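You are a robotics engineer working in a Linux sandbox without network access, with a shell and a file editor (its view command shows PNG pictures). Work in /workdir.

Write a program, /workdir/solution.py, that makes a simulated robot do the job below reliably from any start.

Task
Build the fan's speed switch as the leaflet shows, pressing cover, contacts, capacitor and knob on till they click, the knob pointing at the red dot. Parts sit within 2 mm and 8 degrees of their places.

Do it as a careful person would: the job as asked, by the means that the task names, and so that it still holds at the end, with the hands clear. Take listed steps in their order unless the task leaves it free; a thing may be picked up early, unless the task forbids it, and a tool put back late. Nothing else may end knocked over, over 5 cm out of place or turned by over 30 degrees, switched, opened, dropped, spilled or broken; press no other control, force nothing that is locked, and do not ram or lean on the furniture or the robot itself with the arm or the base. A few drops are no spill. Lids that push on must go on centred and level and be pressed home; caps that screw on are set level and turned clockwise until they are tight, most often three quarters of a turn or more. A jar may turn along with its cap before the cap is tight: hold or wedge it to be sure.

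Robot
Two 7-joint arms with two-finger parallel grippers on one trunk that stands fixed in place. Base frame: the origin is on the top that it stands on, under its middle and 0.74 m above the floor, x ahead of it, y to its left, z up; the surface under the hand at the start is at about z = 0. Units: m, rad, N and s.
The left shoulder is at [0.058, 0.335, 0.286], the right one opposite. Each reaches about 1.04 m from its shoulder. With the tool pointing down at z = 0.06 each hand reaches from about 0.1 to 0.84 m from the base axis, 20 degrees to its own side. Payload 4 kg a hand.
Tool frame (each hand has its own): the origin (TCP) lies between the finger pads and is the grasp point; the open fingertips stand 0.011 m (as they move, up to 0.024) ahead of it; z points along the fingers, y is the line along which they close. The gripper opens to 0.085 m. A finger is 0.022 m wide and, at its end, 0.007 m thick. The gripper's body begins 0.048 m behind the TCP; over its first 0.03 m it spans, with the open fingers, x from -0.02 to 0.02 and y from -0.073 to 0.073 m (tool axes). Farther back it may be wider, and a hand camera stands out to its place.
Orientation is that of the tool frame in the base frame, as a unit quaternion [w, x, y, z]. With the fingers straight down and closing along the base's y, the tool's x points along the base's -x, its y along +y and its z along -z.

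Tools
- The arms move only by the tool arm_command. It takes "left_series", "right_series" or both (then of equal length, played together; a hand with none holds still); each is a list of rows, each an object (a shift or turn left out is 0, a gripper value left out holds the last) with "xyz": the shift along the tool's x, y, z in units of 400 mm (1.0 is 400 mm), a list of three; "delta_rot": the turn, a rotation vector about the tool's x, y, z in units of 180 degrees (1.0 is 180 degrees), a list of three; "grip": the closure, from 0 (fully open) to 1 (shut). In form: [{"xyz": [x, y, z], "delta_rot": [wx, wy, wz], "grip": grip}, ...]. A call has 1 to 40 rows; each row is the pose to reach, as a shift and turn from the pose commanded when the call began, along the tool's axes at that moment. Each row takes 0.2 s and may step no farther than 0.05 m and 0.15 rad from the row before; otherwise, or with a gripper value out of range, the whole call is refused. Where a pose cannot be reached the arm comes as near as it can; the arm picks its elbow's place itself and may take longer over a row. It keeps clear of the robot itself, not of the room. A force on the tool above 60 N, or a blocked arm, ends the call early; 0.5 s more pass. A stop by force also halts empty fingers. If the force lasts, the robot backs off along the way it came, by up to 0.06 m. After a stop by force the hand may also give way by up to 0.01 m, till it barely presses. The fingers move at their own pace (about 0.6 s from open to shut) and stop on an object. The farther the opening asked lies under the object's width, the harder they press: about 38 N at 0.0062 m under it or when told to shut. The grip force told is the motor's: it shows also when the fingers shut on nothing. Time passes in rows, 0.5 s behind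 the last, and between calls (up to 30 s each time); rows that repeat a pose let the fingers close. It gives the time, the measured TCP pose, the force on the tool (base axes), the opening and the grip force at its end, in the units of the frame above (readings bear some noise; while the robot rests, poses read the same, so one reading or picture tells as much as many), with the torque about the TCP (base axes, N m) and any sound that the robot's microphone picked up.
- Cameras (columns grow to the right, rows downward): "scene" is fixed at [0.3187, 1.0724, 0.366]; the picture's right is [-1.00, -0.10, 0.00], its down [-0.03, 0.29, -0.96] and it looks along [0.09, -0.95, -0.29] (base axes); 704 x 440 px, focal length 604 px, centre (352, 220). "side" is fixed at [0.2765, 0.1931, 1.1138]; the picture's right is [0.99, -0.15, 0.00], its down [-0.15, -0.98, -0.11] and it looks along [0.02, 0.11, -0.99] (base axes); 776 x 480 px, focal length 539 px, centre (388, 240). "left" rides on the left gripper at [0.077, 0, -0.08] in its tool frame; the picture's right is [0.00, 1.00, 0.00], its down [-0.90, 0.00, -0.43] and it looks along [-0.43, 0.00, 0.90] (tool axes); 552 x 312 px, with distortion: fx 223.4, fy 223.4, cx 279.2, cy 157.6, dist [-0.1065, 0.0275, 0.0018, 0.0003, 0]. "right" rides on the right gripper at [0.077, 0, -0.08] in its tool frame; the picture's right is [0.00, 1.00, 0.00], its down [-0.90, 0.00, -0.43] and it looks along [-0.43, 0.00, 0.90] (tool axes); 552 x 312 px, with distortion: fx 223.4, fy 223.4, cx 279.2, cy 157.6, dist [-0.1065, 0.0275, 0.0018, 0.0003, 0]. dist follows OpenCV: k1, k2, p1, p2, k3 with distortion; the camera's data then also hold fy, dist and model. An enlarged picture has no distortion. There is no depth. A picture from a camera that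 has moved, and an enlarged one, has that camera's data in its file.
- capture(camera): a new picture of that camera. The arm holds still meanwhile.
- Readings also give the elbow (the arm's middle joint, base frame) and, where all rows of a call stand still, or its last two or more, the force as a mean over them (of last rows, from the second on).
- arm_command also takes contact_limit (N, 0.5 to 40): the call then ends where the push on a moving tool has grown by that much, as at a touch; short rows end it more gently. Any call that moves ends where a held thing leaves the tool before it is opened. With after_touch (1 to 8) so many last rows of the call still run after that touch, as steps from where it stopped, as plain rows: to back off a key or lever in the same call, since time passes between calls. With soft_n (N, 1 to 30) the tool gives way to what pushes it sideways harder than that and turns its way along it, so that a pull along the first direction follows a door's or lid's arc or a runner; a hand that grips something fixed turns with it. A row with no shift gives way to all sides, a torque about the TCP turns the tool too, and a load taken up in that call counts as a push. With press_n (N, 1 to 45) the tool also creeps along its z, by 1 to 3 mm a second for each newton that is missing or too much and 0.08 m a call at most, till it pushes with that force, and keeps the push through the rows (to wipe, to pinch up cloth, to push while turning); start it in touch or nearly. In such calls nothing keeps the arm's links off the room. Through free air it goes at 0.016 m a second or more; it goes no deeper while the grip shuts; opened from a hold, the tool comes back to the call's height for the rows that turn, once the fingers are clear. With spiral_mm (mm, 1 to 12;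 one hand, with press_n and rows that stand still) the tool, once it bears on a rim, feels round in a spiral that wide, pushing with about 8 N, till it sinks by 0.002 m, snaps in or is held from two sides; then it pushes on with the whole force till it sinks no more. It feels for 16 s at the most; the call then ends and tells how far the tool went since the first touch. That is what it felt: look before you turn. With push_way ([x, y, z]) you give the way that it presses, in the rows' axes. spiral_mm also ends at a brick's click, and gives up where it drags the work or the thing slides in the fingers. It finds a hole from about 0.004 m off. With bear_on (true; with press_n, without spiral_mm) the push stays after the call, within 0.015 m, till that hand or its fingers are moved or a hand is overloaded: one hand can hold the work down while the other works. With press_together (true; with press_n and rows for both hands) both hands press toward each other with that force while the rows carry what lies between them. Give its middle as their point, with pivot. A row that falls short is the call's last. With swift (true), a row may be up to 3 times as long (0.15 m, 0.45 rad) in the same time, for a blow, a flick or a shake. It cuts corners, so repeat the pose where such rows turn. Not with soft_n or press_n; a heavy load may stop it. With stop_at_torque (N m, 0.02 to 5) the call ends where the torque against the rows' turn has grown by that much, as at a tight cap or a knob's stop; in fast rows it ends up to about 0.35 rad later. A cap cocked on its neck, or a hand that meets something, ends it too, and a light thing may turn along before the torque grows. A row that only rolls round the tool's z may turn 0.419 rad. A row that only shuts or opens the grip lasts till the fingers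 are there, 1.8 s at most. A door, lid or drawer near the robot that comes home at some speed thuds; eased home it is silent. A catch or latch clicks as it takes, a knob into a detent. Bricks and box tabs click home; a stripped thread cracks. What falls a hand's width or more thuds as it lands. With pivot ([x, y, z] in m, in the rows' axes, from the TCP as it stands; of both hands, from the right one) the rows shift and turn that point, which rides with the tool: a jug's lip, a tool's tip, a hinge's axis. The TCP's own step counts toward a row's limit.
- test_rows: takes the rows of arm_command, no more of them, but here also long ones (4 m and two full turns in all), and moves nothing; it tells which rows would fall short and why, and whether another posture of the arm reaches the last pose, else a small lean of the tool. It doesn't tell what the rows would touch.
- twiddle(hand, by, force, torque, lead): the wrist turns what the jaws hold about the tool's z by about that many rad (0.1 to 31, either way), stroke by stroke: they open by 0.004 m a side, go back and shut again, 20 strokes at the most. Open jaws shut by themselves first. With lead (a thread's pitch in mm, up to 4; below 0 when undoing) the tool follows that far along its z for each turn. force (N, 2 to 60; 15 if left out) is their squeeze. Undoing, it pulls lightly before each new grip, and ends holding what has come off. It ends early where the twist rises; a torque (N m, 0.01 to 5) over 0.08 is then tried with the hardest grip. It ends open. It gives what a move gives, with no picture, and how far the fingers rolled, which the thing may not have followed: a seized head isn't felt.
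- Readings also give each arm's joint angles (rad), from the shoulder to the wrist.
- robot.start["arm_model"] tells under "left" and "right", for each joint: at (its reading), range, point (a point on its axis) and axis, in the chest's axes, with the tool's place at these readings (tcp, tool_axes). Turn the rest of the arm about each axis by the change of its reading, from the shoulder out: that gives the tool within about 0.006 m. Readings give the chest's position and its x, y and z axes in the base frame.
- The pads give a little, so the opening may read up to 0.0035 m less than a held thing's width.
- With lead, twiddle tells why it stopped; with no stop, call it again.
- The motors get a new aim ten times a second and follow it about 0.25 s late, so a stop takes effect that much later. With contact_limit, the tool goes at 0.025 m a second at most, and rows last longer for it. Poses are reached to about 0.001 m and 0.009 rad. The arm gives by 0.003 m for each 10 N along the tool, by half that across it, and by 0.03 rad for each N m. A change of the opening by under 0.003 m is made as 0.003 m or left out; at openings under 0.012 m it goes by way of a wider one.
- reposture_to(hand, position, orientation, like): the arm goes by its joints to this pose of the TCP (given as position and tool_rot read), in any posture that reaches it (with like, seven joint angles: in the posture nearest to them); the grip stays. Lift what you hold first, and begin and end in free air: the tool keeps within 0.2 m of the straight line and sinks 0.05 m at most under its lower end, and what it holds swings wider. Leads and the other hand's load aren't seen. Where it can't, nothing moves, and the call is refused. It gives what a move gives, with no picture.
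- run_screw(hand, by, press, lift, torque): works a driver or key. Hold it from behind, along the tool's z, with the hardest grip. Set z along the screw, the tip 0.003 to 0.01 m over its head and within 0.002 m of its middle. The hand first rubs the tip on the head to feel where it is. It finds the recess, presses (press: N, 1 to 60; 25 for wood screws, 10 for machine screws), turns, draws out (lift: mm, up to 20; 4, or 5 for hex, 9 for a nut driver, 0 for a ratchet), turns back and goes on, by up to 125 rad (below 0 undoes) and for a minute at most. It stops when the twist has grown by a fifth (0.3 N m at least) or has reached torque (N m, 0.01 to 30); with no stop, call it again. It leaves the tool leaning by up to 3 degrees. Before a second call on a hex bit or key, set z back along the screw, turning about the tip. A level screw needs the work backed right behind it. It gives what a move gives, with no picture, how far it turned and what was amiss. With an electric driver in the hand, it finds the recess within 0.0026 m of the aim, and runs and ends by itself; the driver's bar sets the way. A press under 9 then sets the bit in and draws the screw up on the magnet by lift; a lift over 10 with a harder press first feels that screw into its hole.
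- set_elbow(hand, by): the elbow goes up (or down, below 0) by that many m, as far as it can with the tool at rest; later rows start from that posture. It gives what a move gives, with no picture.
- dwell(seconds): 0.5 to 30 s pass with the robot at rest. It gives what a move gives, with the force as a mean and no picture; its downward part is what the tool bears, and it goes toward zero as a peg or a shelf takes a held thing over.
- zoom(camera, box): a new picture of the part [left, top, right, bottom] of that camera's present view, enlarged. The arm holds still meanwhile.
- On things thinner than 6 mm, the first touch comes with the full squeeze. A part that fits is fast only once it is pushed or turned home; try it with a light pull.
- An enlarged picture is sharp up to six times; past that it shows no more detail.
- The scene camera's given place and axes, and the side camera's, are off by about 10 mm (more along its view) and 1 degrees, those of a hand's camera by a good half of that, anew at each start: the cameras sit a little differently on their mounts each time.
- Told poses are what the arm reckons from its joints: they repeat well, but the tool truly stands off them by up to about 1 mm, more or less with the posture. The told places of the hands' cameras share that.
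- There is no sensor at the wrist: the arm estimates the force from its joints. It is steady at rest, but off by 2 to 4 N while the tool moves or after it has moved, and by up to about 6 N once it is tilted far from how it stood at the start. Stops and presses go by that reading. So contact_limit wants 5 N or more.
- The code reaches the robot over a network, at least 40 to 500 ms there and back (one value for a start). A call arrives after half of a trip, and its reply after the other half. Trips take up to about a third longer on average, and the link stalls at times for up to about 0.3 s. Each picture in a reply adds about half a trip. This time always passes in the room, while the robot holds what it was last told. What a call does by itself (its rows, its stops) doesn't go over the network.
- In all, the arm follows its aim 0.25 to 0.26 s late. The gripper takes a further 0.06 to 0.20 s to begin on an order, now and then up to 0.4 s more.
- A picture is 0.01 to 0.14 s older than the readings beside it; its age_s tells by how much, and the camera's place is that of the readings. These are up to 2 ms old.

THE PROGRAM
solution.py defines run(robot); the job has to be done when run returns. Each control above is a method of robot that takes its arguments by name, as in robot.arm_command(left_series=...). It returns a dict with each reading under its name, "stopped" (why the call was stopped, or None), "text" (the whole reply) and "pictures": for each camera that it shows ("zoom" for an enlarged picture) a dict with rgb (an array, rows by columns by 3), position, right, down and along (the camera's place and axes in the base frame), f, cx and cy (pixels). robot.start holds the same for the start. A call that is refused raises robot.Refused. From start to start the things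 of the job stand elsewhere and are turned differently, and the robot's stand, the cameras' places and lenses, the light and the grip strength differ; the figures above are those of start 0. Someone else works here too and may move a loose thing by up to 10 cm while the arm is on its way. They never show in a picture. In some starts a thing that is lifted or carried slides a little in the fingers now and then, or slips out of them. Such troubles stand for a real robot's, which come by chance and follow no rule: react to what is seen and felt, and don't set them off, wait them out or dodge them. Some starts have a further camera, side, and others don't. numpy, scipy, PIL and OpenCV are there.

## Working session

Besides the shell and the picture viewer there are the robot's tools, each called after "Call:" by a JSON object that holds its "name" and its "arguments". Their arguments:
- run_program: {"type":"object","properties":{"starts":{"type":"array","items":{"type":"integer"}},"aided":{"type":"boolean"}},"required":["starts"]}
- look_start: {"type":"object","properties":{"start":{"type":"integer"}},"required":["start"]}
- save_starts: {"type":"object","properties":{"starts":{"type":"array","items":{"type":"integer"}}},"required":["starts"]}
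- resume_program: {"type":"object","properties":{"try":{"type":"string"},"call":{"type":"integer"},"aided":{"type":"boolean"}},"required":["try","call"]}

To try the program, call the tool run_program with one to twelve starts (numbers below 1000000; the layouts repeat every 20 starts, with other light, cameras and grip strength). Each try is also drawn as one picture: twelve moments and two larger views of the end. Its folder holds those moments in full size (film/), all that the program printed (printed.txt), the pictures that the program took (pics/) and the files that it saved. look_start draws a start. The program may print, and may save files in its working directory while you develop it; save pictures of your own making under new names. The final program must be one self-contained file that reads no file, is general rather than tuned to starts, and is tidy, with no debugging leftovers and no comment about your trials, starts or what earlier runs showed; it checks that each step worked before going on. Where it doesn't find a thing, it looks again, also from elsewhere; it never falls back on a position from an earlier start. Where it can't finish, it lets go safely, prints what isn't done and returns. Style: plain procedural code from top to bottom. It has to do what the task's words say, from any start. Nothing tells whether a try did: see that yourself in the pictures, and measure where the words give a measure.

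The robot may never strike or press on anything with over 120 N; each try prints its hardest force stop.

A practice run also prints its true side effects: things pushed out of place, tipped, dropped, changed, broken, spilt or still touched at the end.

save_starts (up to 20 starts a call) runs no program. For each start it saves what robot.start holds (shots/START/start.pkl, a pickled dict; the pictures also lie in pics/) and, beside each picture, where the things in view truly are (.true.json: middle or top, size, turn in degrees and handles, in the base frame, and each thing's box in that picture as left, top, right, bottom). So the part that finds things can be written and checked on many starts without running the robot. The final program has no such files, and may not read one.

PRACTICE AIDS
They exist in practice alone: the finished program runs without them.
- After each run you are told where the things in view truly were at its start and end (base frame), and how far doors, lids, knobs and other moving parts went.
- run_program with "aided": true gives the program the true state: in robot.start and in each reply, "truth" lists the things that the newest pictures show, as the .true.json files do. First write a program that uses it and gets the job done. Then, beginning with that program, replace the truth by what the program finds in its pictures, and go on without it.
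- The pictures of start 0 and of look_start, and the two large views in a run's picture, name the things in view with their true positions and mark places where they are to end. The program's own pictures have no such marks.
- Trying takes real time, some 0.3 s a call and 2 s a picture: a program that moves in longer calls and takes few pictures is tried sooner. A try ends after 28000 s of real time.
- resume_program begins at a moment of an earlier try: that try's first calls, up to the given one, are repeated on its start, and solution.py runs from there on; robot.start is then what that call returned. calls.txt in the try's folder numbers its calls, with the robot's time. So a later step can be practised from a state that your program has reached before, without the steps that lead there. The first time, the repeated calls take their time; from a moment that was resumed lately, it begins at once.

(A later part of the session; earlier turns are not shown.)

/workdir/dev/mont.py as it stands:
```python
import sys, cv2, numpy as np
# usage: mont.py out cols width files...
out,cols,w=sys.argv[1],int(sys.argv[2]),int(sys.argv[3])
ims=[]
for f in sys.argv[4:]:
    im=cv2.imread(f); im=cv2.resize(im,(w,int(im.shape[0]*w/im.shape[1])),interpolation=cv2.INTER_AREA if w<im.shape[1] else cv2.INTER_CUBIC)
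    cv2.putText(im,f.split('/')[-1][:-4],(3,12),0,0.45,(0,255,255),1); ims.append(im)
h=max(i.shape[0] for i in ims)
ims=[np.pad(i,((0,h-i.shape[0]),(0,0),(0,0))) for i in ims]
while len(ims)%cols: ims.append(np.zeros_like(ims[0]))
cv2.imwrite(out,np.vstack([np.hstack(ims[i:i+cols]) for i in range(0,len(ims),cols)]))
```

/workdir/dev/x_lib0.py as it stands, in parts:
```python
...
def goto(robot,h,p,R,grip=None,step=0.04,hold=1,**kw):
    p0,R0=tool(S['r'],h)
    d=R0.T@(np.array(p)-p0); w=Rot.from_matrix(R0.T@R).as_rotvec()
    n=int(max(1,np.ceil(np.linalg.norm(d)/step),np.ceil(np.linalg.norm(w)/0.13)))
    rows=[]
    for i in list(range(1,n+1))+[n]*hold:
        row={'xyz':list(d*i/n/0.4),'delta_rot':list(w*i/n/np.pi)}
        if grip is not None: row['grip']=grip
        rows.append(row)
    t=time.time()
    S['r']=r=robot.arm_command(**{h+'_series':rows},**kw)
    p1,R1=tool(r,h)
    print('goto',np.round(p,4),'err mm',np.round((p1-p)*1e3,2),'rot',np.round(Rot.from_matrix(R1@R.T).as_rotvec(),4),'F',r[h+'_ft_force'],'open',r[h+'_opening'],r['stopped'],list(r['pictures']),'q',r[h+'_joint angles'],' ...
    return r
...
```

```bash
cd /workdir; cat $(ls -d runs/* | tail -1)/printed.txt | tr -s ' ' | cut -c1-150
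```

```text
 [0. 0. 0.] err [-0.6 -0.5 -0.4] [ 4. -0. -1.] [0.4, 1.0, 0.9] [1.264, 1.312, 2.018, 2.248, -1.084, 1.733, -2.909]
 [0. 0. 0.] err [-0.4 0.2 -0.3] [-2. -1. -1.] [0.4, 0.6, 1.0] [1.26, 1.309, 2.016, 2.25, -1.084, 1.733, -2.906]
 [0. 0. 0.] err [-0.5 0.2 -0.3] [-2. -1. -1.] [0.5, 0.7, 0.9] [1.26, 1.311, 2.016, 2.25, -1.084, 1.733, -2.906]
 [0. 0. 0.] err [-0.5 0.2 -0.3] [-2. -1. -1.] [0.6, 0.7, 1.1] [1.26, 1.311, 2.016, 2.25, -1.084, 1.733, -2.906]
 [0.3 0. 0. ] err [ 0.4 0.5 -0.5] [-2. -1. -1.] [-0.2, 0.5, 1.0] [1.258, 1.311, 2.014, 2.248, -1.086, 1.733, -2.906]
 [0.6 0. 0. ] err [ 0. 0.4 -0.5] [-2. -1. -1.] [0.0, 0.6, 0.9] [1.258, 1.311, 2.014, 2.248, -1.086, 1.733, -2.906]
 [0.9 0. 0. ] err [-0.3 0.4 -0.5] [-2. -1. -1.] [-0.2, 0.7, 0.9] [1.258, 1.311, 2.014, 2.248, -1.086, 1.733, -2.906]
 [1.2 0. 0. ] err [-0.6 0.4 -0.5] [-2. -1. -1.] [-0.2, 0.5, 1.0] [1.258, 1.311, 2.014, 2.248, -1.086, 1.733, -2.906]
 [1.5 0. 0. ] err [ 0. 0.4 -0.4] [-2. -1. -1.] [-0.7, 0.3, 1.1] [1.257, 1.311, 2.014, 2.244, -1.087, 1.733, -2.908]
 [1.8 0. 0. ] err [-0.4 0.3 -0.4] [-2. -1. -1.] [-0.8, 0.4, 1.2] [1.257, 1.311, 2.014, 2.246, -1.087, 1.733, -2.908]
 [1.5 0. 0. ] err [-0.1 0.3 -0.4] [-2. -1. -1.] [-0.6, 0.4, 1.1] [1.257, 1.311, 2.014, 2.246, -1.087, 1.733, -2.908]
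 [1.2 0. 0. ] err [ 0.2 0.3 -0.4] [-2. -1. -1.] [-0.6, 0.4, 1.0] [1.257, 1.311, 2.014, 2.246, -1.087, 1.733, -2.908]
 [0.9 0. 0. ] err [-0.4 0.3 -0.5] [-2. -1. -1.] [0.3, 0.3, 1.1] [1.258, 1.311, 2.014, 2.248, -1.086, 1.733, -2.906]
 [0.6 0. 0. ] err [-0.1 0.3 -0.5] [-2. -1. -1.] [0.2, 0.4, 1.0] [1.258, 1.311, 2.014, 2.248, -1.086, 1.733, -2.906]
 [0.3 0. 0. ] err [ 0.3 0.3 -0.5] [-2. -1. -1.] [0.3, 0.2, 0.8] [1.258, 1.311, 2.014, 2.248, -1.086, 1.733, -2.906]
 [0. 0. 0.] err [ 0.5 0.3 -0.5] [-2. -1. -1.] [0.3, 0.3, 1.1] [1.258, 1.311, 2.014, 2.248, -1.086, 1.733, -2.906]
 [-0.3 0. 0. ] err [ 0. 0.2 -0.4] [-2. -1. -1.] [0.6, 0.2, 1.2] [1.26, 1.309, 2.016, 2.251, -1.084, 1.733, -2.906]
 [-0.6 0. 0. ] err [ 0.3 0.2 -0.4] [-2. -1. -1.] [0.6, 0.3, 1.2] [1.26, 1.309, 2.016, 2.251, -1.084, 1.733, -2.906]
 [-0.9 0. 0. ] err [ 0.6 0.2 -0.4] [-2. -1. -1.] [0.5, 0.3, 1.0] [1.26, 1.309, 2.016, 2.251, -1.084, 1.733, -2.906]
 [0. 0.5 0. ] err [-0.3 -0.3 -0.4] [-2. -1. -1.] [0.7, 0.2, 1.1] [1.26, 1.309, 2.016, 2.251, -1.084, 1.733, -2.906]
 [0. 1. 0.] err [ 0.5 0.3 -0.6] [-2. -1. -1.] [0.5, -0.3, 1.0] [1.257, 1.309, 2.014, 2.25, -1.086, 1.731, -2.902]
 [0. 1.5 0. ] err [ 0.4 -0.2 -0.7] [-2. -1. -1.] [0.5, -0.2, 1.0] [1.257, 1.309, 2.014, 2.25, -1.086, 1.731, -2.902]
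 [0. 2. 0.] err [ 0.6 0.5 -0.7] [-2. -1. -1.] [0.8, -0.2, 1.3] [1.253, 1.307, 2.014, 2.251, -1.084, 1.73, -2.899]
 [0. 2.5 0. ] err [ 0.6 -0.2 -0.7] [-2. -1. -1.] [0.8, -0.3, 1.1] [1.253, 1.307, 2.014, 2.251, -1.084, 1.73, -2.899]
 [ 0. 0. -2.] err [0.7 0.3 0.3] [ 1. -2. -1.] [0.6, 0.1, 1.6] [1.258, 1.312, 2.012, 2.25, -1.089, 1.731, -2.906]
 [ 0. 0. -4.] err [0.8 0.3 0.4] [-2. -1. -1.] [0.7, -0.2, 1.6] [1.257, 1.316, 2.007, 2.253, -1.094, 1.73, -2.904]
 [ 0. 0. -6.] err [0.5 0.2 0.2] [-2. -1. -1.] [1.2, -0.2, 2.0] [1.257, 1.319, 2.004, 2.255, -1.1, 1.728, -2.902]
 [ 0. 0. -8.] err [ 0.8 0.4 -0.1] [ 0. 0. -1.] [0.9, 0.3, 2.8] [1.257, 1.323, 1.998, 2.258, -1.105, 1.726, -2.902]
 [ 0. 0. -10.] err [ 0.6 0.5 -0.1] [-2. -1. -1.] [0.8, 0.2, 2.9] [1.255, 1.326, 1.993, 2.262, -1.11, 1.724, -2.901]
 [ 0. 0. 20.] err [-0.1 -0.2 0.3] [-2. -1. -1.] [1.0, -0.2, 1.1] [1.271, 1.267, 2.053, 2.218, -1.035, 1.744, -2.925]
from above [0. 0. 0.] err [ 0. -0.2 0.1] [-2. -1. -1.] [0.9, -0.7, 2.1] [1.26, 1.312, 2.019, 2.248, -1.086, 1.738, -2.906]
 [ 0. 0. 20.] err [ 0.8 0. -0.2] [-2. -1. -1.] [0.8, -0.2, -0.5] [1.265, 1.274, 2.056, 2.217, -1.037, 1.751, -2.922]
from above [0. 0. 0.] err [ 0.5 0. -0.4] [ 0. 0. -1.] [1.5, -0.3, 2.9] [1.26, 1.309, 2.014, 2.248, -1.086, 1.733, -2.908]
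 [ 0. 0. 20.] err [ 0.6 -0.2 -0.1] [-2. -1. -1.] [-0.3, -1.2, -0.5] [1.269, 1.271, 2.053, 2.217, -1.037, 1.747, -2.923]
slow from above [0. 0. 0.] err [ 0.5 0.1 -0.1] [ 0. 0. -1.] [-0.5, 0.0, 1.6] [1.262, 1.306, 2.012, 2.248, -1.084, 1.728, -2.911]
 [ 0. 0. 20.] err [ 0.3 -0.2 0. ] [-2. -1. -1.] [0.1, 0.3, -1.3] [1.271, 1.267, 2.049, 2.217, -1.035, 1.742, -2.927]
cl from above [0. 0. 0.] err [ 0.5 -0.3 -0.5] [ 0. 0. -1.] [0.2, -0.7, 1.0] [1.26, 1.311, 2.016, 2.248, -1.086, 1.735, -2.908]
 [ 0. 0. -20.] err [-0.1 0.4 -0.6] [ 0. 0. -1.] [1.9, -1.3, 1.3] [1.253, 1.346, 1.974, 2.278, -1.136, 1.717, -2.894]
from below [0. 0. 0.] err [ 0.4 -0.6 0.3] [-2. -1. -1.] [1.4, -0.9, -1.1] [1.264, 1.306, 2.012, 2.248, -1.084, 1.728, -2.911]
 [20. 0. 0.] err [ 0.2 -0.1 -0.3] [ 0. 0. -1.] [-0.3, -0.5, -0.1] [1.229, 1.311, 1.983, 2.192, -1.115, 1.737, -2.939]
from +x [0. 0. 0.] err [-0.1 -0.7 0. ] [-1. -3. -1.] [2.8, -0.4, -0.3] [1.262, 1.311, 2.018, 2.25, -1.086, 1.735, -2.906]
 [ 0. 20. 0.] err [ 0.3 -0.3 -0.5] [-2. -1. -1.] [0.4, -2.1, 0.3] [1.21, 1.288, 2.011, 2.267, -1.072, 1.705, -2.84]
from +y [0. 0. 0.] err [ 0.4 -0.2 -0.5] [ 1. -2. -1.] [0.8, -0.4, -0.1] [1.262, 1.309, 2.014, 2.248, -1.086, 1.73, -2.909]
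 [ 0. -20. 0.] err [-0.2 0.4 -0.6] [ 1. -2. -1.] [0.2, -0.5, 0.8] [1.309, 1.326, 2.016, 2.227, -1.1, 1.754, -2.978]
from -y [0. 0. 0.] err [-0.3 -0.2 -0.3] [-2. -1. -1.] [0.8, -2.1, 0.4] [1.264, 1.304, 2.011, 2.25, -1.084, 1.724, -2.911]
 [0.5 0. 6. ] err [ 0.3 -0.2 0.1] [-2. -1. -1.] [0.7, -0.3, -0.1] [1.26, 1.302, 2.03, 2.238, -1.072, 1.742, -2.909]
 above6 [0.5 0. 0. ] err [ 0.3 -0.1 -0.1] [ 0. 0. -1.] [1.0, 0.2, 2.2] [1.258, 1.312, 2.018, 2.246, -1.086, 1.737, -2.906]
 [1. 0. 6.] err [ 0.6 0.2 -0.3] [-2. -1. -1.] [0.6, -0.5, -0.2] [1.258, 1.3, 2.026, 2.236, -1.073, 1.74, -2.911]
 above6 [1. 0. 0.] err [ 0.7 0.2 -0.5] [ 1. -2. -1.] [0.6, -0.7, 2.0] [1.257, 1.312, 2.014, 2.244, -1.087, 1.735, -2.908]
 [0. 0.5 6. ] err [ 0.7 -0.2 -0.7] [-2. -1. -1.] [1.6, -1.1, -1.0] [1.26, 1.299, 2.026, 2.239, -1.072, 1.738, -2.909]
 above6 [0. 0.5 0. ] err [ 0.1 -0.1 -0.3] [ 0. 0. -1.] [1.1, -1.4, 0.7] [1.258, 1.309, 2.016, 2.248, -1.084, 1.733, -2.906]
 [0. 1. 6.] err [-0.2 -0.7 0. ] [-2. -1. -1.] [0.6, -0.9, -0.6] [1.262, 1.297, 2.028, 2.241, -1.07, 1.737, -2.909]
 above6 [0. 1. 0.] err [ 0.1 0.4 -0.2] [ 0. 0. -1.] [1.0, -1.0, 1.1] [1.258, 1.307, 2.016, 2.25, -1.082, 1.73, -2.904]
 [-0.5 -0.5 6. ] err [ 0.4 -0.5 -0.1] [-2. -1. -1.] [1.2, 0.1, -0.6] [1.265, 1.297, 2.026, 2.239, -1.07, 1.737, -2.915]
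 above6 [-0.5 -0.5 0. ] err [ 0.4 -0.2 -0.4] [-2. -1. -1.] [0.9, -0.5, 1.2] [1.264, 1.309, 2.014, 2.25, -1.086, 1.73, -2.911]
```

```bash
cd /workdir; python3 dev/mont.py dev/m.png 3 500 $(for s in 1 2 9 14 17 18; do echo shots/$s/pics/000_side.png; done); python3 - <<'E'
import pickle,json,numpy as np
for s in range(20):
    st=pickle.load(open(f'/workdir/shots/{s}/start.pkl','rb'))
    T={}
    for c in ('side','scene','left','right'):
        for t in json.load(open(f'/workdir/shots/{s}/pics/000_{c}.true.json'))['things']: T[t['name']]=t
    f=T['weighted fan foot']; a=np.radians(round(f['yaw']/45)*45); R=np.array([[np.cos(a),np.sin(a)],[-np.sin(a),np.cos(a)]])
    g=lambda p:np.round(R@(np.array(p[:2])-np.array(f['centre'][:2])),2)
    print(s,round(np.degrees(a)),'bar',g(T['latch bar']['centre']),'cover',g(T['switch cover']['centre']),'Lb',g([.06,.33]),'Rb',g([.06,-.33]),'L',g(st['left_position']),'R',g(st['right_position']),np.round(st['left_joint angles'],1),np.round(st['right_joint angles'],1))
E
```

```text
0 -135 bar [-0.28  0.11] cover [0.23 0.11] Lb [ 0.12 -0.28] Rb [0.59 0.19] L [-0.32 -0.21] R [0.37 0.41] [-0.4  0.4  0.4  1.6 -0.1  1.2 -2.4] [-2.1 -0.8 -1.2  2.  -0.8  1.5 -2.1]
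1 -90 bar [-0.25  0.06] cover [0.24 0.07] Lb [-0.42 -0.17] Rb [ 0.24 -0.17] L [-0.15  0.22] R [0.27 0.18] [ 0.4  0.5 -0.4  1.5  0.2  1.2  2.4] [ 2.  -0.7  1.4  1.8  0.7  1.5  2.4]
2 -135 bar [-0.24  0.09] cover [0.24 0.08] Lb [ 0.14 -0.31] Rb [0.61 0.15] L [-0.33 -0.17] R [0.13 0.12] [-0.1  0.5  0.7  1.4 -0.3  1.4 -2.4] [-1.8 -0.6 -2.2  1.4 -0.5  1.4  2.7]
3 -135 bar [-0.26  0.13] cover [0.23 0.12] Lb [ 0.13 -0.29] Rb [0.59 0.17] L [-0.23 -0.12] R [0.33 0.34] [ 0.5  0.3  1.1  1.6 -0.2  1.4 -2.5] [-1.8 -0.7 -1.3  2.  -0.7  1.5 -2.4]
4 -90 bar [-0.25  0.08] cover [0.24 0.09] Lb [-0.42 -0.15] Rb [ 0.24 -0.15] L [-0.12  0.16] R [0.37 0.29] [ 0.6  0.3 -0.2  1.6  0.1  1.2  2.3] [ 0.5  0.6  1.2  1.5 -0.6  1.4 -2.3]
5 -135 bar [-0.22  0.08] cover [0.25 0.09] Lb [ 0.15 -0.32] Rb [0.62 0.15] L [-0.32 -0.21] R [0.4  0.38] [-0.3  0.5  0.4  1.4 -0.2  1.3 -2.4] [-2.1 -0.8 -1.2  2.  -0.8  1.5 -2.1]
6 -135 bar [-0.24  0.05] cover [0.23 0.03] Lb [ 0.15 -0.33] Rb [0.62 0.13] L [-0.32 -0.27] R [0.35 0.3 ] [-0.4  0.4  0.4  1.4 -0.1  1.4 -2.4] [-1.8 -0.6 -1.4  2.  -0.6  1.3 -2.5]
7 -135 bar [-0.23  0.05] cover [0.24 0.04] Lb [ 0.15 -0.33] Rb [0.62 0.14] L [-0.26 -0.22] R [0.35 0.3 ] [-0.1  0.3  0.6  1.6 -0.2  1.3 -2.4] [-1.8 -0.5 -1.5  2.  -0.5  1.2 -2.7]
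8 -135 bar [-0.24  0.07] cover [0.24 0.07] Lb [ 0.14 -0.31] Rb [0.61 0.16] L [-0.24 -0.17] R [0.39 0.38] [ 0.1  0.3  0.8  1.6 -0.2  1.4 -2.5] [-2.1 -0.7 -1.3  2.  -0.7  1.5 -2.2]
9 -135 bar [-0.24  0.1 ] cover [0.25 0.08] Lb [ 0.15 -0.3 ] Rb [0.61 0.17] L [-0.32 -0.21] R [0.35 0.33] [-0.2  0.4  0.6  1.4 -0.2  1.4 -2.3] [-1.8 -0.6 -1.4  2.  -0.6  1.3 -2.5]
10 -135 bar [-0.23  0.1 ] cover [0.24 0.1 ] Lb [ 0.15 -0.28] Rb [0.62 0.19] L [-0.19 -0.13] R [0.4  0.42] [ 0.1  0.2  0.5  1.7 -0.1  1.2 -2.7] [-2.1 -0.7 -1.3  2.  -0.7  1.4 -2.2]
11 -135 bar [-0.24  0.08] cover [0.23 0.09] Lb [ 0.13 -0.3 ] Rb [0.6  0.16] L [-0.22 -0.13] R [0.33 0.33] [ 0.1  0.2  0.5  1.7 -0.1  1.2 -2.7] [-1.8 -0.7 -1.3  2.  -0.7  1.4 -2.4]
12 -135 bar [-0.25  0.09] cover [0.22 0.1 ] Lb [ 0.13 -0.31] Rb [0.6  0.16] L [-0.37 -0.2 ] R [0.38 0.38] [-0.2  0.5  0.6  1.3 -0.3  1.4 -2.3] [-2.1 -0.7 -1.3  2.  -0.7  1.4 -2.2]
13 -135 bar [-0.24  0.12] cover [0.24 0.09] Lb [ 0.15 -0.28] Rb [0.61 0.19] L [-0.29 -0.14] R [0.35 0.35] [-0.   0.4  0.7  1.4 -0.3  1.4 -2.4] [-1.9 -0.8 -1.3  2.  -0.7  1.5 -2.4]
14 -90 bar [-0.23  0.14] cover [0.26 0.1 ] Lb [-0.2  -0.13] Rb [ 0.46 -0.13] L [-0.39  0.26] R [0.09 0.19] [-0.   0.4  0.6  1.7 -0.3  1.1 -2.4] [ 0.8  0.5 -0.   1.5  0.   1.2  2.3]
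15 -135 bar [-0.24  0.09] cover [0.23 0.12] Lb [ 0.13 -0.29] Rb [0.6  0.17] L [-0.24 -0.22] R [0.33 0.34] [-0.1  0.2  0.6  1.5 -0.1  1.5 -2.4] [-1.8 -0.6 -1.4  2.  -0.6  1.3 -2.5]
16 -135 bar [-0.26  0.08] cover [0.23 0.04] Lb [ 0.13 -0.33] Rb [0.6  0.14] L [-0.21 -0.25] R [0.33 0.3 ] [-0.1  0.1  0.6  1.7 -0.1  1.4 -2.5] [-1.9 -0.8 -1.3  2.  -0.7  1.5 -2.4]
17 -90 bar [-0.26  0.06] cover [0.22 0.07] Lb [-0.43 -0.17] Rb [ 0.23 -0.17] L [-0.1   0.14] R [0.36 0.19] [ 0.9  0.4  0.1  1.5 -0.1  1.2  2.4] [ 0.4  0.3  1.   1.8 -0.3  1.2 -2.5]
18 -45 bar [-0.24  0.1 ] cover [0.24 0.07] Lb [-0.58  0.15] Rb [-0.11 -0.32] L [-0.36  0.37] R [ 0.19 -0.16] [-2.1 -0.7 -1.3  2.  -0.7  1.4 -2.2] [ 0.6  0.1  1.1  1.8 -0.1  1.3 -2.7]
19 -90 bar [-0.24  0.13] cover [0.24 0.11] Lb [-0.21 -0.13] Rb [ 0.45 -0.13] L [-0.47  0.2 ] R [0.04 0.26] [ 0.2  0.9  1.8  1.6 -0.9  1.8 -1.6] [ 0.8  0.7  0.1  1.1 -0.   1.4  2.4]
```

View /workdir/dev/m.png

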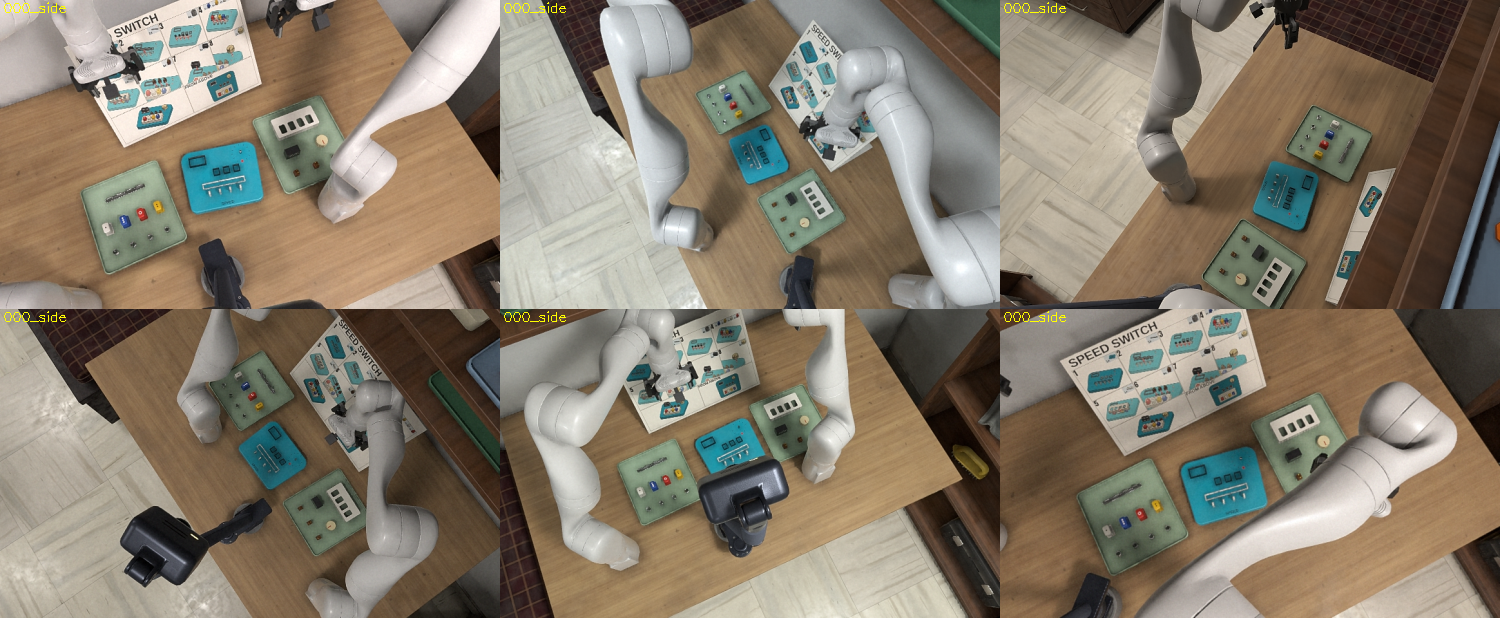

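```bash
cd /workdir; mkdir -p src; cat > dev/kin_test.py <<'E'
import pickle, numpy as np, json
from scipy.spatial.transform import Rotation as Rot
st=pickle.load(open('/workdir/shots/0/start.pkl','rb'))
for s in (0,1,18):
  st=pickle.load(open(f'/workdir/shots/{s}/start.pkl','rb'))
  for h in ('left','right'):
    m=st['arm_model'][h]
    def fk(q):
        R=np.eye(3); t=np.zeros(3); pts=[];ax=[]
        for i in range(7):
            a=np.array(m['axis'][i]); a=a/np.linalg.norm(a); p=np.array(m['point'][i])
            pts.append(R@p+t); ax.append(R@a)
            Ri=Rot.from_rotvec(a*(q[i]-m['at'][i])).as_matrix()
            t=t+R@(p-Ri@p); R=R@Ri
        return R@m['tcp']+t, R@np.array(m['tool_axes']).T, np.array(pts),np.array(ax)
    p,R,P,A=fk(np.zeros(7))
    print(s,h,np.round(p,4),np.round(R,2).tolist()); 
    if s==0: print(np.round(P,4).tolist(),np.round(A,2).tolist())
for s in range(0,20,4):
    st=pickle.load(open(f'/workdir/shots/{s}/start.pkl','rb'))
    for h in ('left','right'):
        c=st['pictures'][h]; q=st[h+'_tool_rot']; R=Rot.from_quat([q[1],q[2],q[3],q[0]]).as_matrix()
        print(s,h,np.round(R.T@(c['position']-np.array(st[h+'_position'])),4),np.round(R.T@c['along'],4),np.round(R.T@c['right'],4),c['f'],c['cx'],c['cy'],c['dist'])
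E
python3 dev/kin_test.py
```

```text
0 left [0.0598 0.3285 1.0447] [[-1.0, 0.0, -0.0], [-0.0, -1.0, -0.0], [-0.0, -0.0, 1.0]]
[[0.06, 0.33, -0.1283], [0.06, 0.3354, 0.0], [0.06, 0.3417, 0.2104], [0.0599, 0.3354, 0.4208], [0.0599, 0.3289, 0.6293], [0.0599, 0.3288, 0.7352], [0.0599, 0.3286, 0.9027]] [[0.0, 0.0, -1.0], [-0.0, 1.0, 0.0], [-0.0, 0.0, 1.0], [-0.0, 1.0, 0.0], [-0.0, -0.0, 1.0], [-0.0, 1.0, 0.0], [-0.0, -0.0, 1.0]]
0 right [ 0.0601 -0.3288  1.0446] [[-1.0, 0.0, 0.0], [0.0, -1.0, -0.0], [0.0, -0.0, 1.0]]
[[0.06, -0.33, -0.1283], [0.06, -0.3354, -0.0], [0.06, -0.3418, 0.2104], [0.06, -0.3354, 0.4208], [0.0601, -0.3291, 0.6292], [0.0602, -0.3289, 0.7351], [0.0601, -0.3287, 0.9025]] [[0.0, 0.0, 1.0], [0.0, 1.0, 0.0], [-0.0, 0.0, -1.0], [0.0, 1.0, 0.0], [-0.0, 0.0, -1.0], [-0.0, 1.0, 0.0], [-0.0, 0.0, -1.0]]
1 left [0.0599 0.3287 1.0446] [[-1.0, -0.0, 0.0], [0.0, -1.0, -0.0], [0.0, -0.0, 1.0]]
1 right [ 0.0603 -0.3286  1.0447] [[-1.0, -0.0, 0.0], [0.0, -1.0, 0.0], [0.0, 0.0, 1.0]]
18 left [0.0602 0.3285 1.0447] [[-1.0, 0.0, -0.0], [-0.0, -1.0, -0.0], [-0.0, -0.0, 1.0]]
18 right [ 0.0603 -0.3286  1.0447] [[-1.0, 0.0, 0.0], [-0.0, -1.0, 0.0], [0.0, 0.0, 1.0]]
0 left [ 0.0772 -0.0005 -0.0803] [-4.305e-01  2.000e-04  9.026e-01] [8.e-04 1.e+00 2.e-04] 223.4 279.2 157.6 [-0.1065  0.0275  0.0018  0.0003  0.    ]
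0 right [ 0.077   0.0002 -0.0807] [-4.297e-01 -6.000e-04  9.030e-01] [0.0016 1.     0.0014] 223.4 279.2 157.6 [-0.1065  0.0275  0.0018  0.0003  0.    ]
4 left [ 0.0776  0.0001 -0.0799] [-4.297e-01  8.000e-04  9.030e-01] [-0.0014  1.     -0.0015] 223.4 279.2 157.6 [-0.1065  0.0275  0.0018  0.0003  0.    ]
4 right [ 0.0768  0.0002 -0.0806] [-4.292e-01 -3.000e-04  9.032e-01] [-2.3e-03  1.0e+00 -9.0e-04] 223.4 279.2 157.6 [-0.1065  0.0275  0.0018  0.0003  0.    ]
8 left [ 0.076   0.     -0.0804] [-4.309e-01 -7.000e-04  9.025e-01] [-2.e-03  1.e+00 -1.e-04] 223.4 279.2 157.6 [-0.1065  0.0275  0.0018  0.0003  0.    ]
8 right [ 0.0769 -0.0002 -0.0809] [-4.299e-01 -4.000e-04  9.029e-01] [-1.9e-03  1.0e+00 -5.0e-04] 223.4 279.2 157.6 [-0.1065  0.0275  0.0018  0.0003  0.    ]
12 left [ 0.0774 -0.0002 -0.0801] [-0.429  -0.002   0.9033] [-3.0e-04  1.0e+00  2.1e-03] 223.4 279.2 157.6 [-0.1065  0.0275  0.0018  0.0003  0.    ]
12 right [ 0.0765  0.0001 -0.0807] [-0.4297 -0.0019  0.903 ] [-6.0e-04  1.0e+00  1.8e-03] 223.4 279.2 157.6 [-0.1065  0.0275  0.0018  0.0003  0.    ]
16 left [ 0.0771 -0.0004 -0.0801] [-4.307e-01  4.000e-04  9.025e-01] [ 1.e-04  1.e+00 -2.e-04] 223.4 279.2 157.6 [-0.1065  0.0275  0.0018  0.0003  0.    ]
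16 right [ 0.0771  0.0004 -0.081 ] [-4.292e-01  1.000e-04  9.032e-01] [-8.e-04  1.e+00 -5.e-04] 223.4 279.2 157.6 [-0.1065  0.0275  0.0018  0.0003  0.    ]
```

```bash
cd /workdir; cat > dev/xl.py <<'E'
"""experiment helpers"""
import numpy as np, time, os, pickle
from scipy.spatial.transform import Rotation as Rot
S={}; LOG=[]
BASE={'left':np.array([0.06,0.33]),'right':np.array([0.06,-0.33])}
def wrap(a): return (a+np.pi)%(2*np.pi)-np.pi
def tool(r,h):
    q=r[h+'_tool_rot']; return np.array(r[h+'_position']), Rot.from_quat([q[1],q[2],q[3],q[0]]).as_matrix()
def down(heading,tilt=0):
    c,s=np.cos(heading),np.sin(heading)
    return np.array([[-c,-s,0],[-s,c,0],[0,0,-1.]])@Rot.from_rotvec([0,tilt,0]).as_matrix()
def like(h,p,R):
    w=np.array(p)-0.3095*R[:,2]
    d=w[:2]-BASE[h]; r=np.hypot(*d); z=w[2]-0.286; L=np.hypot(r,z); a=np.arctan2(d[1],d[0])
    q4=np.arccos(np.clip((L*L-.4208**2-.3143**2)/(2*.4208*.3143),-1,1))
    q2=np.arctan2(r,z)-np.arctan2(.3143*np.sin(q4),.4208+.3143*np.cos(q4))
    hd=np.arctan2(-R[0,1],R[1,1]); sg=-1 if h=='left' else 1
    return [sg*a,q2,0,q4,0,np.pi-q2-q4,sg*wrap(hd-a-np.pi)]
def init(robot):
    S['robot']=robot; S['r']=robot.start
    for h in BASE: S[h]=list(tool(robot.start,h))
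def report(tag,h,p,R):
    r=S['r']; p1,R1=tool(r,h)
    print(tag,np.round(p,4),'err',np.round((p1-p)*1e3,1),np.round(Rot.from_matrix(R1@R.T).as_rotvec()*1e3),'F',r[h+'_ft_force'],'open',r[h+'_opening'],r[h+'_finger_force'],r['stopped'],'q',np.round(r[h+'_joint angles'],2),'t',r['time'],[ (k,r[k]) for k in r if not k.startswith(('left_','right_','chest','time','text','pictures','truth','stopped'))])
def repost(h,p,R):
    q=Rot.from_matrix(R).as_quat()
    S['r']=S['robot'].reposture_to(hand=h,position=[float(v) for v in p],orientation=[q[3],q[0],q[1],q[2]],like=[float(v) for v in like(h,p,R)])
    S[h]=[np.array(p),R]; report('repost',h,p,R)
def go(h,p,R,grip=None,hold=1,n=None,tag='go',**kw):
    p0,R0=S[h]; p=np.array(p,float)
    d=R0.T@(p-p0); w=Rot.from_matrix(R0.T@R).as_rotvec()
    n=n or int(max(1,np.ceil(np.linalg.norm(d)/0.04),np.ceil(np.linalg.norm(w)/0.14)))
    rows=[{'xyz':list(d*i/n/0.4),'delta_rot':list(w*i/n/np.pi)} for i in list(range(1,n+1))+[n]*hold]
    if grip is not None:
        for row in rows: row['grip']=float(grip)
    S['r']=r=S['robot'].arm_command(**{h+'_series':rows},**kw)
    S[h]=[p,R] if not (r['stopped'] or 'press_n' in kw) else list(tool(r,h))
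    report(tag,h,p,R)
    return r
CAMP=np.array([0.077,0,-0.08]); _a=np.array([-0.43,0,0.903]); _a/=np.linalg.norm(_a); CAMR=np.stack([[0,1,0],np.cross(_a,[0,1,0]),_a],1)
def zoomat(h,pt,size,tag=''):
    p,R=tool(S['r'],h); c=(R@CAMR).T@(np.array(pt)-p-R@CAMP)
    x,y=c[:2]/c[2]; r2=x*x+y*y; k=1-0.1065*r2+0.0275*r2*r2
    u,v=279.2+223.4*x*k,157.6+223.4*y*k
    hh=max(26,min(156,223.4*size/c[2]/2)); hw=hh*552/312
    u=np.clip(u,hw,552-hw); v=np.clip(v,hh,312-hh)
    z=S['robot'].zoom(camera=h,box=[int(round(u-hw)),int(round(v-hh)),int(round(u+hw)),int(round(v+hh))])
    LOG.append(dict(tag=tag,hand=h,pic=z['pictures']['zoom'],p=p,R=R,opening=S['r'][h+'_opening'],truth=z.get('truth')))
    return z
def zoomfix(cam,pt,size,tag=''):
    c=S['robot'].start['pictures'][cam]; H,W=c['rgb'].shape[:2]
    d=np.array(pt)-c['position']; z=d@c['along']; u=c['cx']+c['f']*(d@c['right'])/z; v=c['cy']+c['f']*(d@c['down'])/z
    hh=max(H/12,c['f']*size/z/2); hw=hh*W/H; u=np.clip(u,hw,W-hw); v=np.clip(v,hh,H-hh)
    z=S['robot'].zoom(camera=cam,box=[int(round(u-hw)),int(round(v-hh)),int(round(u+hw)),int(round(v+hh))])
    LOG.append(dict(tag=tag,hand=cam,pic=z['pictures']['zoom'],truth=z.get('truth')))
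def save(): pickle.dump(LOG,open('log.pkl','wb'))
def things(name,r=None): return [t for t in (r or S['robot'].start)['truth'] if name in t['name']]
E
cat > solution.py <<'E'
import sys; sys.path.insert(0,'/workdir/dev')
from xl import *
def run(robot):
    init(robot); h='left'
    foot=things('foot')[0]; c=np.array(foot['centre']); yaw=np.radians(foot['yaw'])
    def F(x,y,z): return np.array([c[0]+x*np.cos(yaw)-y*np.sin(yaw),c[1]+x*np.sin(yaw)+y*np.cos(yaw),z])
    first=True
    for hd in (np.pi,1.5*np.pi,2*np.pi):
        u=np.array([np.cos(yaw+hd),np.sin(yaw+hd),0])
        if first: repost(h,F(0,0,0.22),down(yaw+hd)); first=False
        else: go(h,F(0,0,0.2),down(yaw+hd))
        go(h,F(0,0,0.19),down(yaw+hd)); zoomat(h,F(0,0,0.025),0.2,'foot')
        for x,y in ((0.0,-0.02),(0.05,0.04),(-0.05,0.04)):
            go(h,F(x,y,0.09)+0.01*u,down(yaw+hd)); zoomat(h,F(x,y,0.03),0.07,'foot')
    go(h,F(0,0,0.2),down(yaw))
    go(h,F(0,0,0.2),down(yaw-np.pi/2))
    go(h,F(0,0,0.2),down(yaw+np.pi))
    for name in ('latch','spring','red','white','cover','capacitor','knob','contact'):
        t=things(name)[0]; p=np.array(t['centre']); a=np.radians(t['yaw'])
        size=max(t['size'])*1.25+0.012
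        for hd,tilt,dz in ((np.pi,0,0.065),(1.5*np.pi,0,0.065),(2*np.pi,0,0.065)):
            if name=='white' and hd>np.pi: continue
            if name in('capacitor','contact','knob','cover') and hd>1.6*np.pi: hd=np.pi*0.75
            R=down(a+hd,tilt)
            go(h,[*S[h][0][:2],0.12],S[h][1]) if S[h][0][2]<0.11 else None
            for k in (0.5,1):
                cur=np.arctan2(-S[h][1][0,1],S[h][1][1,1]); ref=np.arctan2(*(p[:2]-BASE[h])[::-1])+np.pi
                a0=wrap(cur-ref); a1=wrap(a+hd-ref)
                if abs(a1-a0)>2: go(h,[*p[:2],0.13],down(ref+(a0+a1)/2))
            go(h,[*p[:2],0.13],R)
            go(h,p+[0,0,dz]-0.02*R[:,0],R); zoomat(h,p,size,name)
        zoomfix('scene',p,size,name)
    zoomfix('scene',F(0,0,0.03),0.08,'foot')
    go(h,F(0,0,0.2),S[h][1])
    for g in (0,0.3,0.7,0.85,1):
        go(h,*S[h],grip=g,hold=4); zoomat(h,S[h][0]+S[h][1]@[0,0,0.005],0.07 if g<0.5 else 0.05,'fingers')
    save()
E
```

```text
(no output)
```

Call:
{"name": "run_program", "arguments": {"starts": [0], "aided": true}}

```text
start 0: the program ran to its end; ended at 215 s after 144 calls; force stops 0; side effects: none; picture: runs/006_start0/film.png
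truly, at the start (base frame, m): weighted fan foot middle [0.346, 0.22, 0.025], turned -131.0 degrees; key spring middle [0.536, 0.464, 0.011], turned -118.0 degrees; red switch key middle [0.549, 0.357, 0.017], turned -118.0 degrees; key spring middle [0.515, 0.426, 0.011], turned -118.0 degrees; white switch key middle [0.59, 0.435, 0.017], turned -118.0 degrees; key spring middle [0.494, 0.387, 0.011], turned -118.0 degrees; yellow switch key middle [0.528, 0.319, 0.017], turned -118.0 degrees; key spring middle [0.473, 0.348, 0.011], turned -118.0 degrees; blue switch key middle [0.57, 0.396, 0.017], turned -118.0 degrees; latch bar middle [0.622, 0.343, 0.012], turned -118.0 degrees; contact block middle [0.211, 0.115, 0.016], turned -135.0 degrees; contact block middle [0.172, 0.076, 0.016], turned -135.0 degrees; contact block middle [0.132, 0.036, 0.016], turned -135.0 degrees; switch cover middle [0.265, -0.018, 0.014], turned -135.0 degrees; capacitor middle [0.243, 0.067, 0.019], turned -135.0 degrees; timer knob middle [0.18, 0.005, 0.013], turned -135.0 degrees
truly, at the end (base frame, m): weighted fan foot middle [0.346, 0.22, 0.025], turned -131.0 degrees; key spring middle [0.536, 0.464, 0.011], turned -118.0 degrees; red switch key middle [0.572, 0.338, 0.017], turned -124.0 degrees; key spring middle [0.515, 0.426, 0.011], turned -118.0 degrees; white switch key middle [0.59, 0.435, 0.017], turned -118.0 degrees; key spring middle [0.494, 0.387, 0.011], turned -118.0 degrees; yellow switch key middle [0.528, 0.319, 0.017], turned -118.0 degrees; key spring middle [0.473, 0.348, 0.011], turned -118.0 degrees; blue switch key middle [0.57, 0.396, 0.017], turned -118.0 degrees; latch bar middle [0.622, 0.343, 0.012], turned -118.0 degrees; contact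 block middle [0.211, 0.115, 0.016], turned -135.0 degrees; contact block middle [0.172, 0.076, 0.016], turned -135.0 degrees; contact block middle [0.132, 0.036, 0.016], turned -135.0 degrees; switch cover middle [0.265, -0.018, 0.014], turned -135.0 degrees; capacitor middle [0.243, 0.067, 0.019], turned -135.0 degrees; timer knob middle [0.18, 0.005, 0.013], turned -135.0 degrees
.7 [("left joints allow a turn about the tool's z of", [4.887, -3.142])]
go [0.1969 0.1291 0.081 ] err [ 0.1  0.1 -0.1] [3. 3. 1.] F [1.5, -0.8, 1.2] open 0.0851 0.1 None q [ 1.46  0.36  0.62  2.48 -0.52  0.43  0.4 ] t 192.0 [("left joints allow a turn about the tool's z of", [5.061, -3.316])]
go [0.1969 0.1291 0.12  ] err [ 0.  -0.2  0.3] [2. 4. 1.] F [0.3, -0.4, -0.5] open 0.0851 0.0 None q [ 1.62  0.23  0.78  2.42 -0.3   0.58  0.18] t 193.5 [("left joints allow a turn about the tool's z of", [5.061, -3.142])]
go [0.211 0.115 0.13 ] err [-0.1  0.2  0. ] [ 1. -2.  1.] F [0.5, -0.6, 0.1] open 0.0851 0.1 None q [ 1.38  0.21  0.5   2.35 -0.17  0.61  1.21] t 196.2 [("left joints allow a turn about the tool's z of", [3.84, -4.363])]
go [0.211 0.115 0.13 ] err [-0.1  0.2  0.1] [ 2.  0. -2.] F [-0.6, -0.1, 1.2] open 0.0851 0.2 None q [ 1.17  0.2   0.25  2.34 -0.08  0.61  2.29] t 198.9 [("left joints allow a turn about the tool's z of", [0.873, -5.585])]
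go [0.231 0.115 0.081] err [-0.2  0.4 -0.2] [2. 0. 0.] F [-0.9, -0.8, 2.1] open 0.0851 0.1 None q [ 1.08  0.36  0.23  2.38 -0.2   0.42  2.46] t 200.3 [("left joints allow a turn about the tool's z of", [2.269, -6.283])]
go [0.346 0.22  0.2  ] err [-0.1  0.1 -0.4] [0. 0. 0.] F [-0.6, -0.9, 0.7] open 0.0851 0.1 None q [ 0.69  0.14  0.36  2.1  -0.06  0.91  2.86] t 203.1 [("left joints allow a turn about the tool's z of", [0.175, -6.283])]
go [0.346 0.22  0.2  ] err [ 0.1  0.2 -0.2] [2. 0. 0.] F [-0.3, -1.1, 0.6] open 0.0851 0.0 None q [ 0.69  0.14  0.36  2.1  -0.06  0.91  2.85] t 204.8 [("left joints allow a turn about the tool's z of", [0.175, -6.283])]
go [0.346 0.22  0.2  ] err [ 0.1  0.2 -0.2] [2. 0. 0.] F [-0.4, -1.0, 0.8] open 0.0592 0.0 None q [ 0.69  0.14  0.36  2.1  -0.06  0.91  2.85] t 207.4 [("left joints allow a turn about the tool's z of", [0.175, -6.283])]
go [0.346 0.22  0.2  ] err [ 0.1  0.2 -0.3] [2. 0. 0.] F [-0.3, -1.1, 0.6] open 0.0253 0.1 None q [ 0.69  0.14  0.36  2.1  -0.06  0.91  2.85] t 210.0 [("left joints allow a turn about the tool's z of", [0.175, -6.283])]
go [0.346 0.22  0.2  ] err [ 0.1  0.2 -0.3] [2. 0. 0.] F [-0.4, -1.1, 0.6] open 0.0125 0.0 None q [ 0.69  0.14  0.36  2.1  -0.06  0.91  2.85] t 212.2 [("left joints allow a turn about the tool's z of", [0.175, -6.283])]
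go [0.346 0.22  0.2  ] err [ 0.1  0.2 -0.3] [2. 0. 0.] F [-0.3, -1.0, 0.6] open 0.0 28.2 None q [ 0.69  0.14  0.36  2.1  -0.06  0.91  2.85] t 214.5 [("left joints allow a turn about the tool's z of", [0.175, -6.283])]
```

```bash
cd /workdir; cat > dev/logm.py <<'E'
import sys,pickle,cv2,numpy as np
L=pickle.load(open(sys.argv[1],'rb')); cols=int(sys.argv[2]); w=int(sys.argv[3]); idx=eval(sys.argv[4])
ims=[]
for i in idx:
    im=L[i]['pic']['rgb'][...,::-1]; im=cv2.resize(im,(w,int(w*0.5707)),interpolation=cv2.INTER_AREA if w<552 else cv2.INTER_CUBIC)
    cv2.putText(im,f"{i} {L[i]['tag']}",(3,12),0,0.45,(0,255,255),1); ims.append(im)
while len(ims)%cols: ims.append(np.zeros_like(ims[0]))
cv2.imwrite('/workdir/dev/m.png',np.vstack([np.hstack(ims[i:i+cols]) for i in range(0,len(ims),cols)]))
E
python3 - <<'E'
import pickle,numpy as np
L=pickle.load(open('/workdir/runs/006_start0/log.pkl','rb'))
print([(i,l['tag'],l['hand'][0]) for i,l in enumerate(L)])
A=[]
for l in L:
    if 'R' in l:
        c=l['pic']; A.append(np.r_[l['R'].T@(c['position']-l['p']),l['R'].T@c['along'],l['R'].T@c['right']])
A=np.array(A); print(np.round(A.mean(0),5),np.round(A.std(0),5))
E
python3 dev/logm.py runs/006_start0/log.pkl 3 520 "[12,13,14,16,17,18,20,21,22,26,27,28]"
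```

```text
[(0, 'foot', 'l'), (1, 'foot', 'l'), (2, 'foot', 'l'), (3, 'foot', 'l'), (4, 'foot', 'l'), (5, 'foot', 'l'), (6, 'foot', 'l'), (7, 'foot', 'l'), (8, 'foot', 'l'), (9, 'foot', 'l'), (10, 'foot', 'l'), (11, 'foot', 'l'), (12, 'latch', 'l'), (13, 'latch', 'l'), (14, 'latch', 'l'), (15, 'latch', 's'), (16, 'spring', 'l'), (17, 'spring', 'l'), (18, 'spring', 'l'), (19, 'spring', 's'), (20, 'red', 'l'), (21, 'red', 'l'), (22, 'red', 'l'), (23, 'red', 's'), (24, 'white', 'l'), (25, 'white', 's'), (26, 'cover', 'l'), (27, 'cover', 'l'), (28, 'cover', 'l'), (29, 'cover', 's'), (30, 'capacitor', 'l'), (31, 'capacitor', 'l'), (32, 'capacitor', 'l'), (33, 'capacitor', 's'), (34, 'knob', 'l'), (35, 'knob', 'l'), (36, 'knob', 'l'), (37, 'knob', 's'), (38, 'contact', 'l'), (39, 'contact', 'l'), (40, 'contact', 'l'), (41, 'contact', 's'), (42, 'foot', 's'), (43, 'fingers', 'l'), (44, 'fingers', 'l'), (45, 'fingers', 'l'), (46, 'fingers', 'l'), (47, 'fingers', 'l')]
[ 7.7100e-02  1.0000e-05 -8.0210e-02 -4.3025e-01  3.7000e-04  9.0272e-01
  1.0000e-03  1.0000e+00  6.0000e-05] [4.20e-04 2.80e-04 1.70e-04 7.70e-04 1.18e-03 3.80e-04 7.50e-04 4.00e-05
 1.19e-03]
```

View /workdir/dev/m.png

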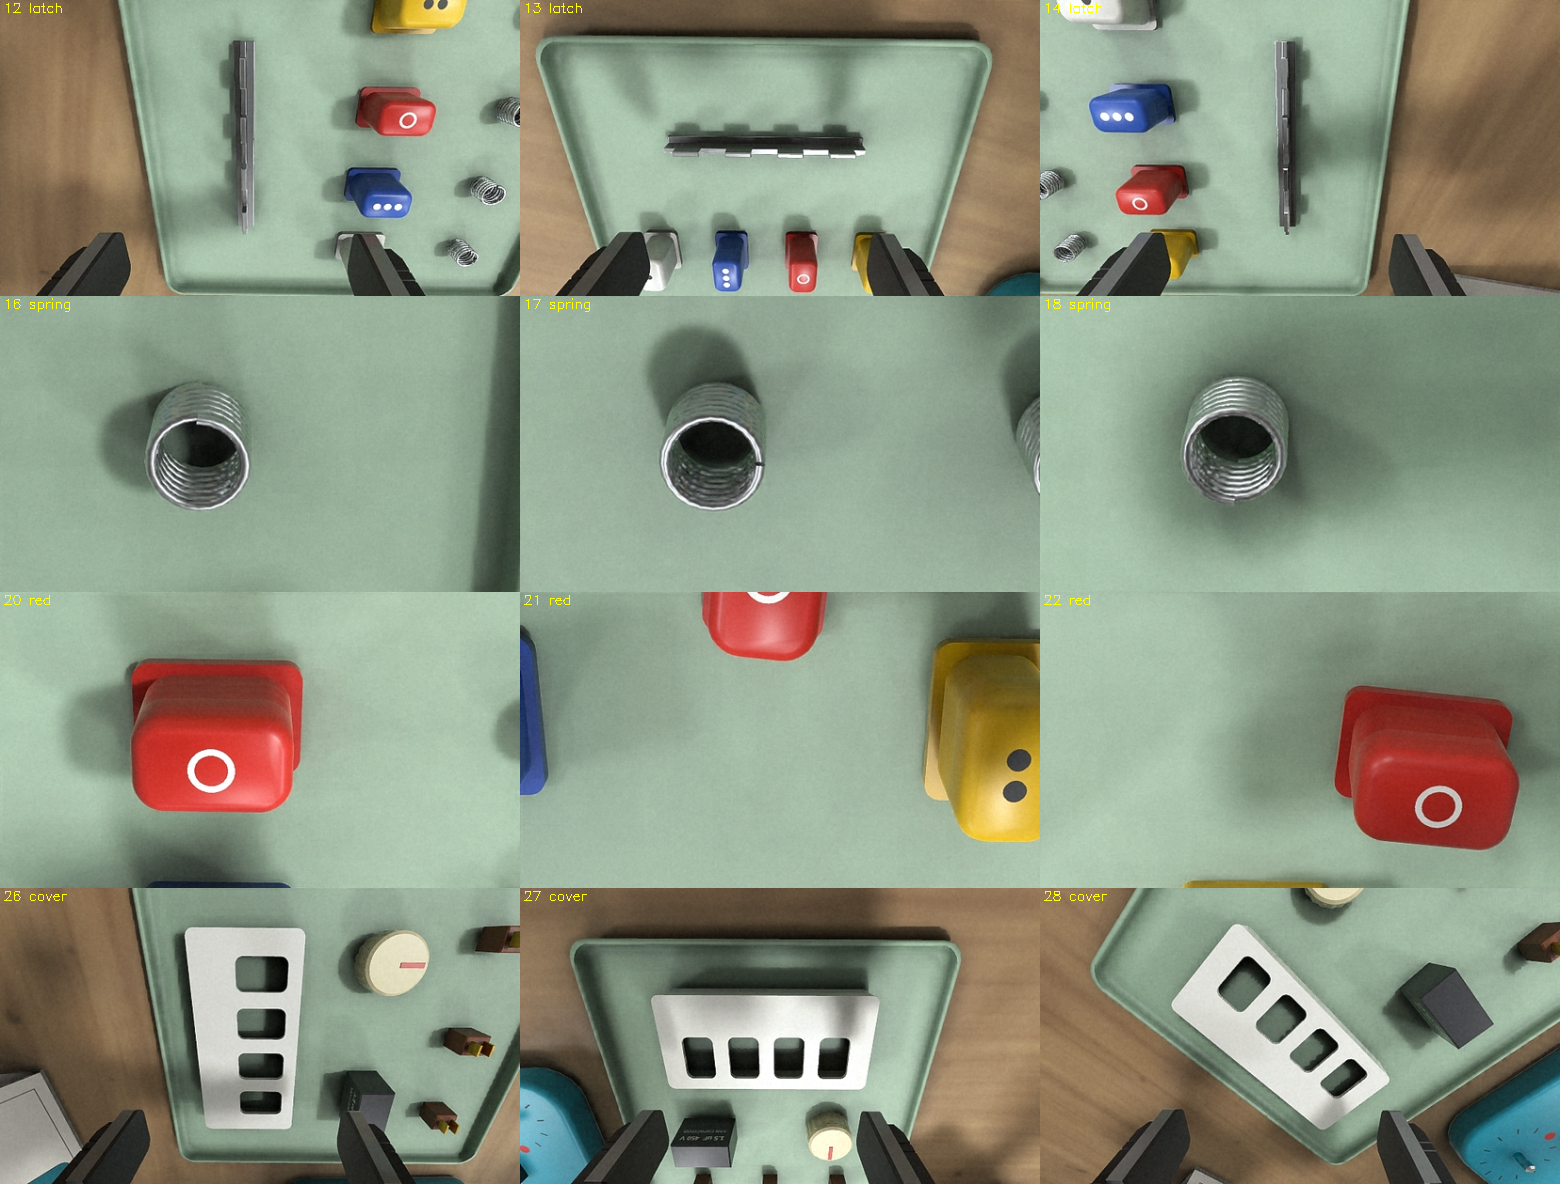

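```bash
cd /workdir; python3 dev/logm.py runs/006_start0/log.pkl 3 520 "[15,19,25,31,32,33,34,37,41,38,39,42,44,45,46]"
```

```text
(no output)
```

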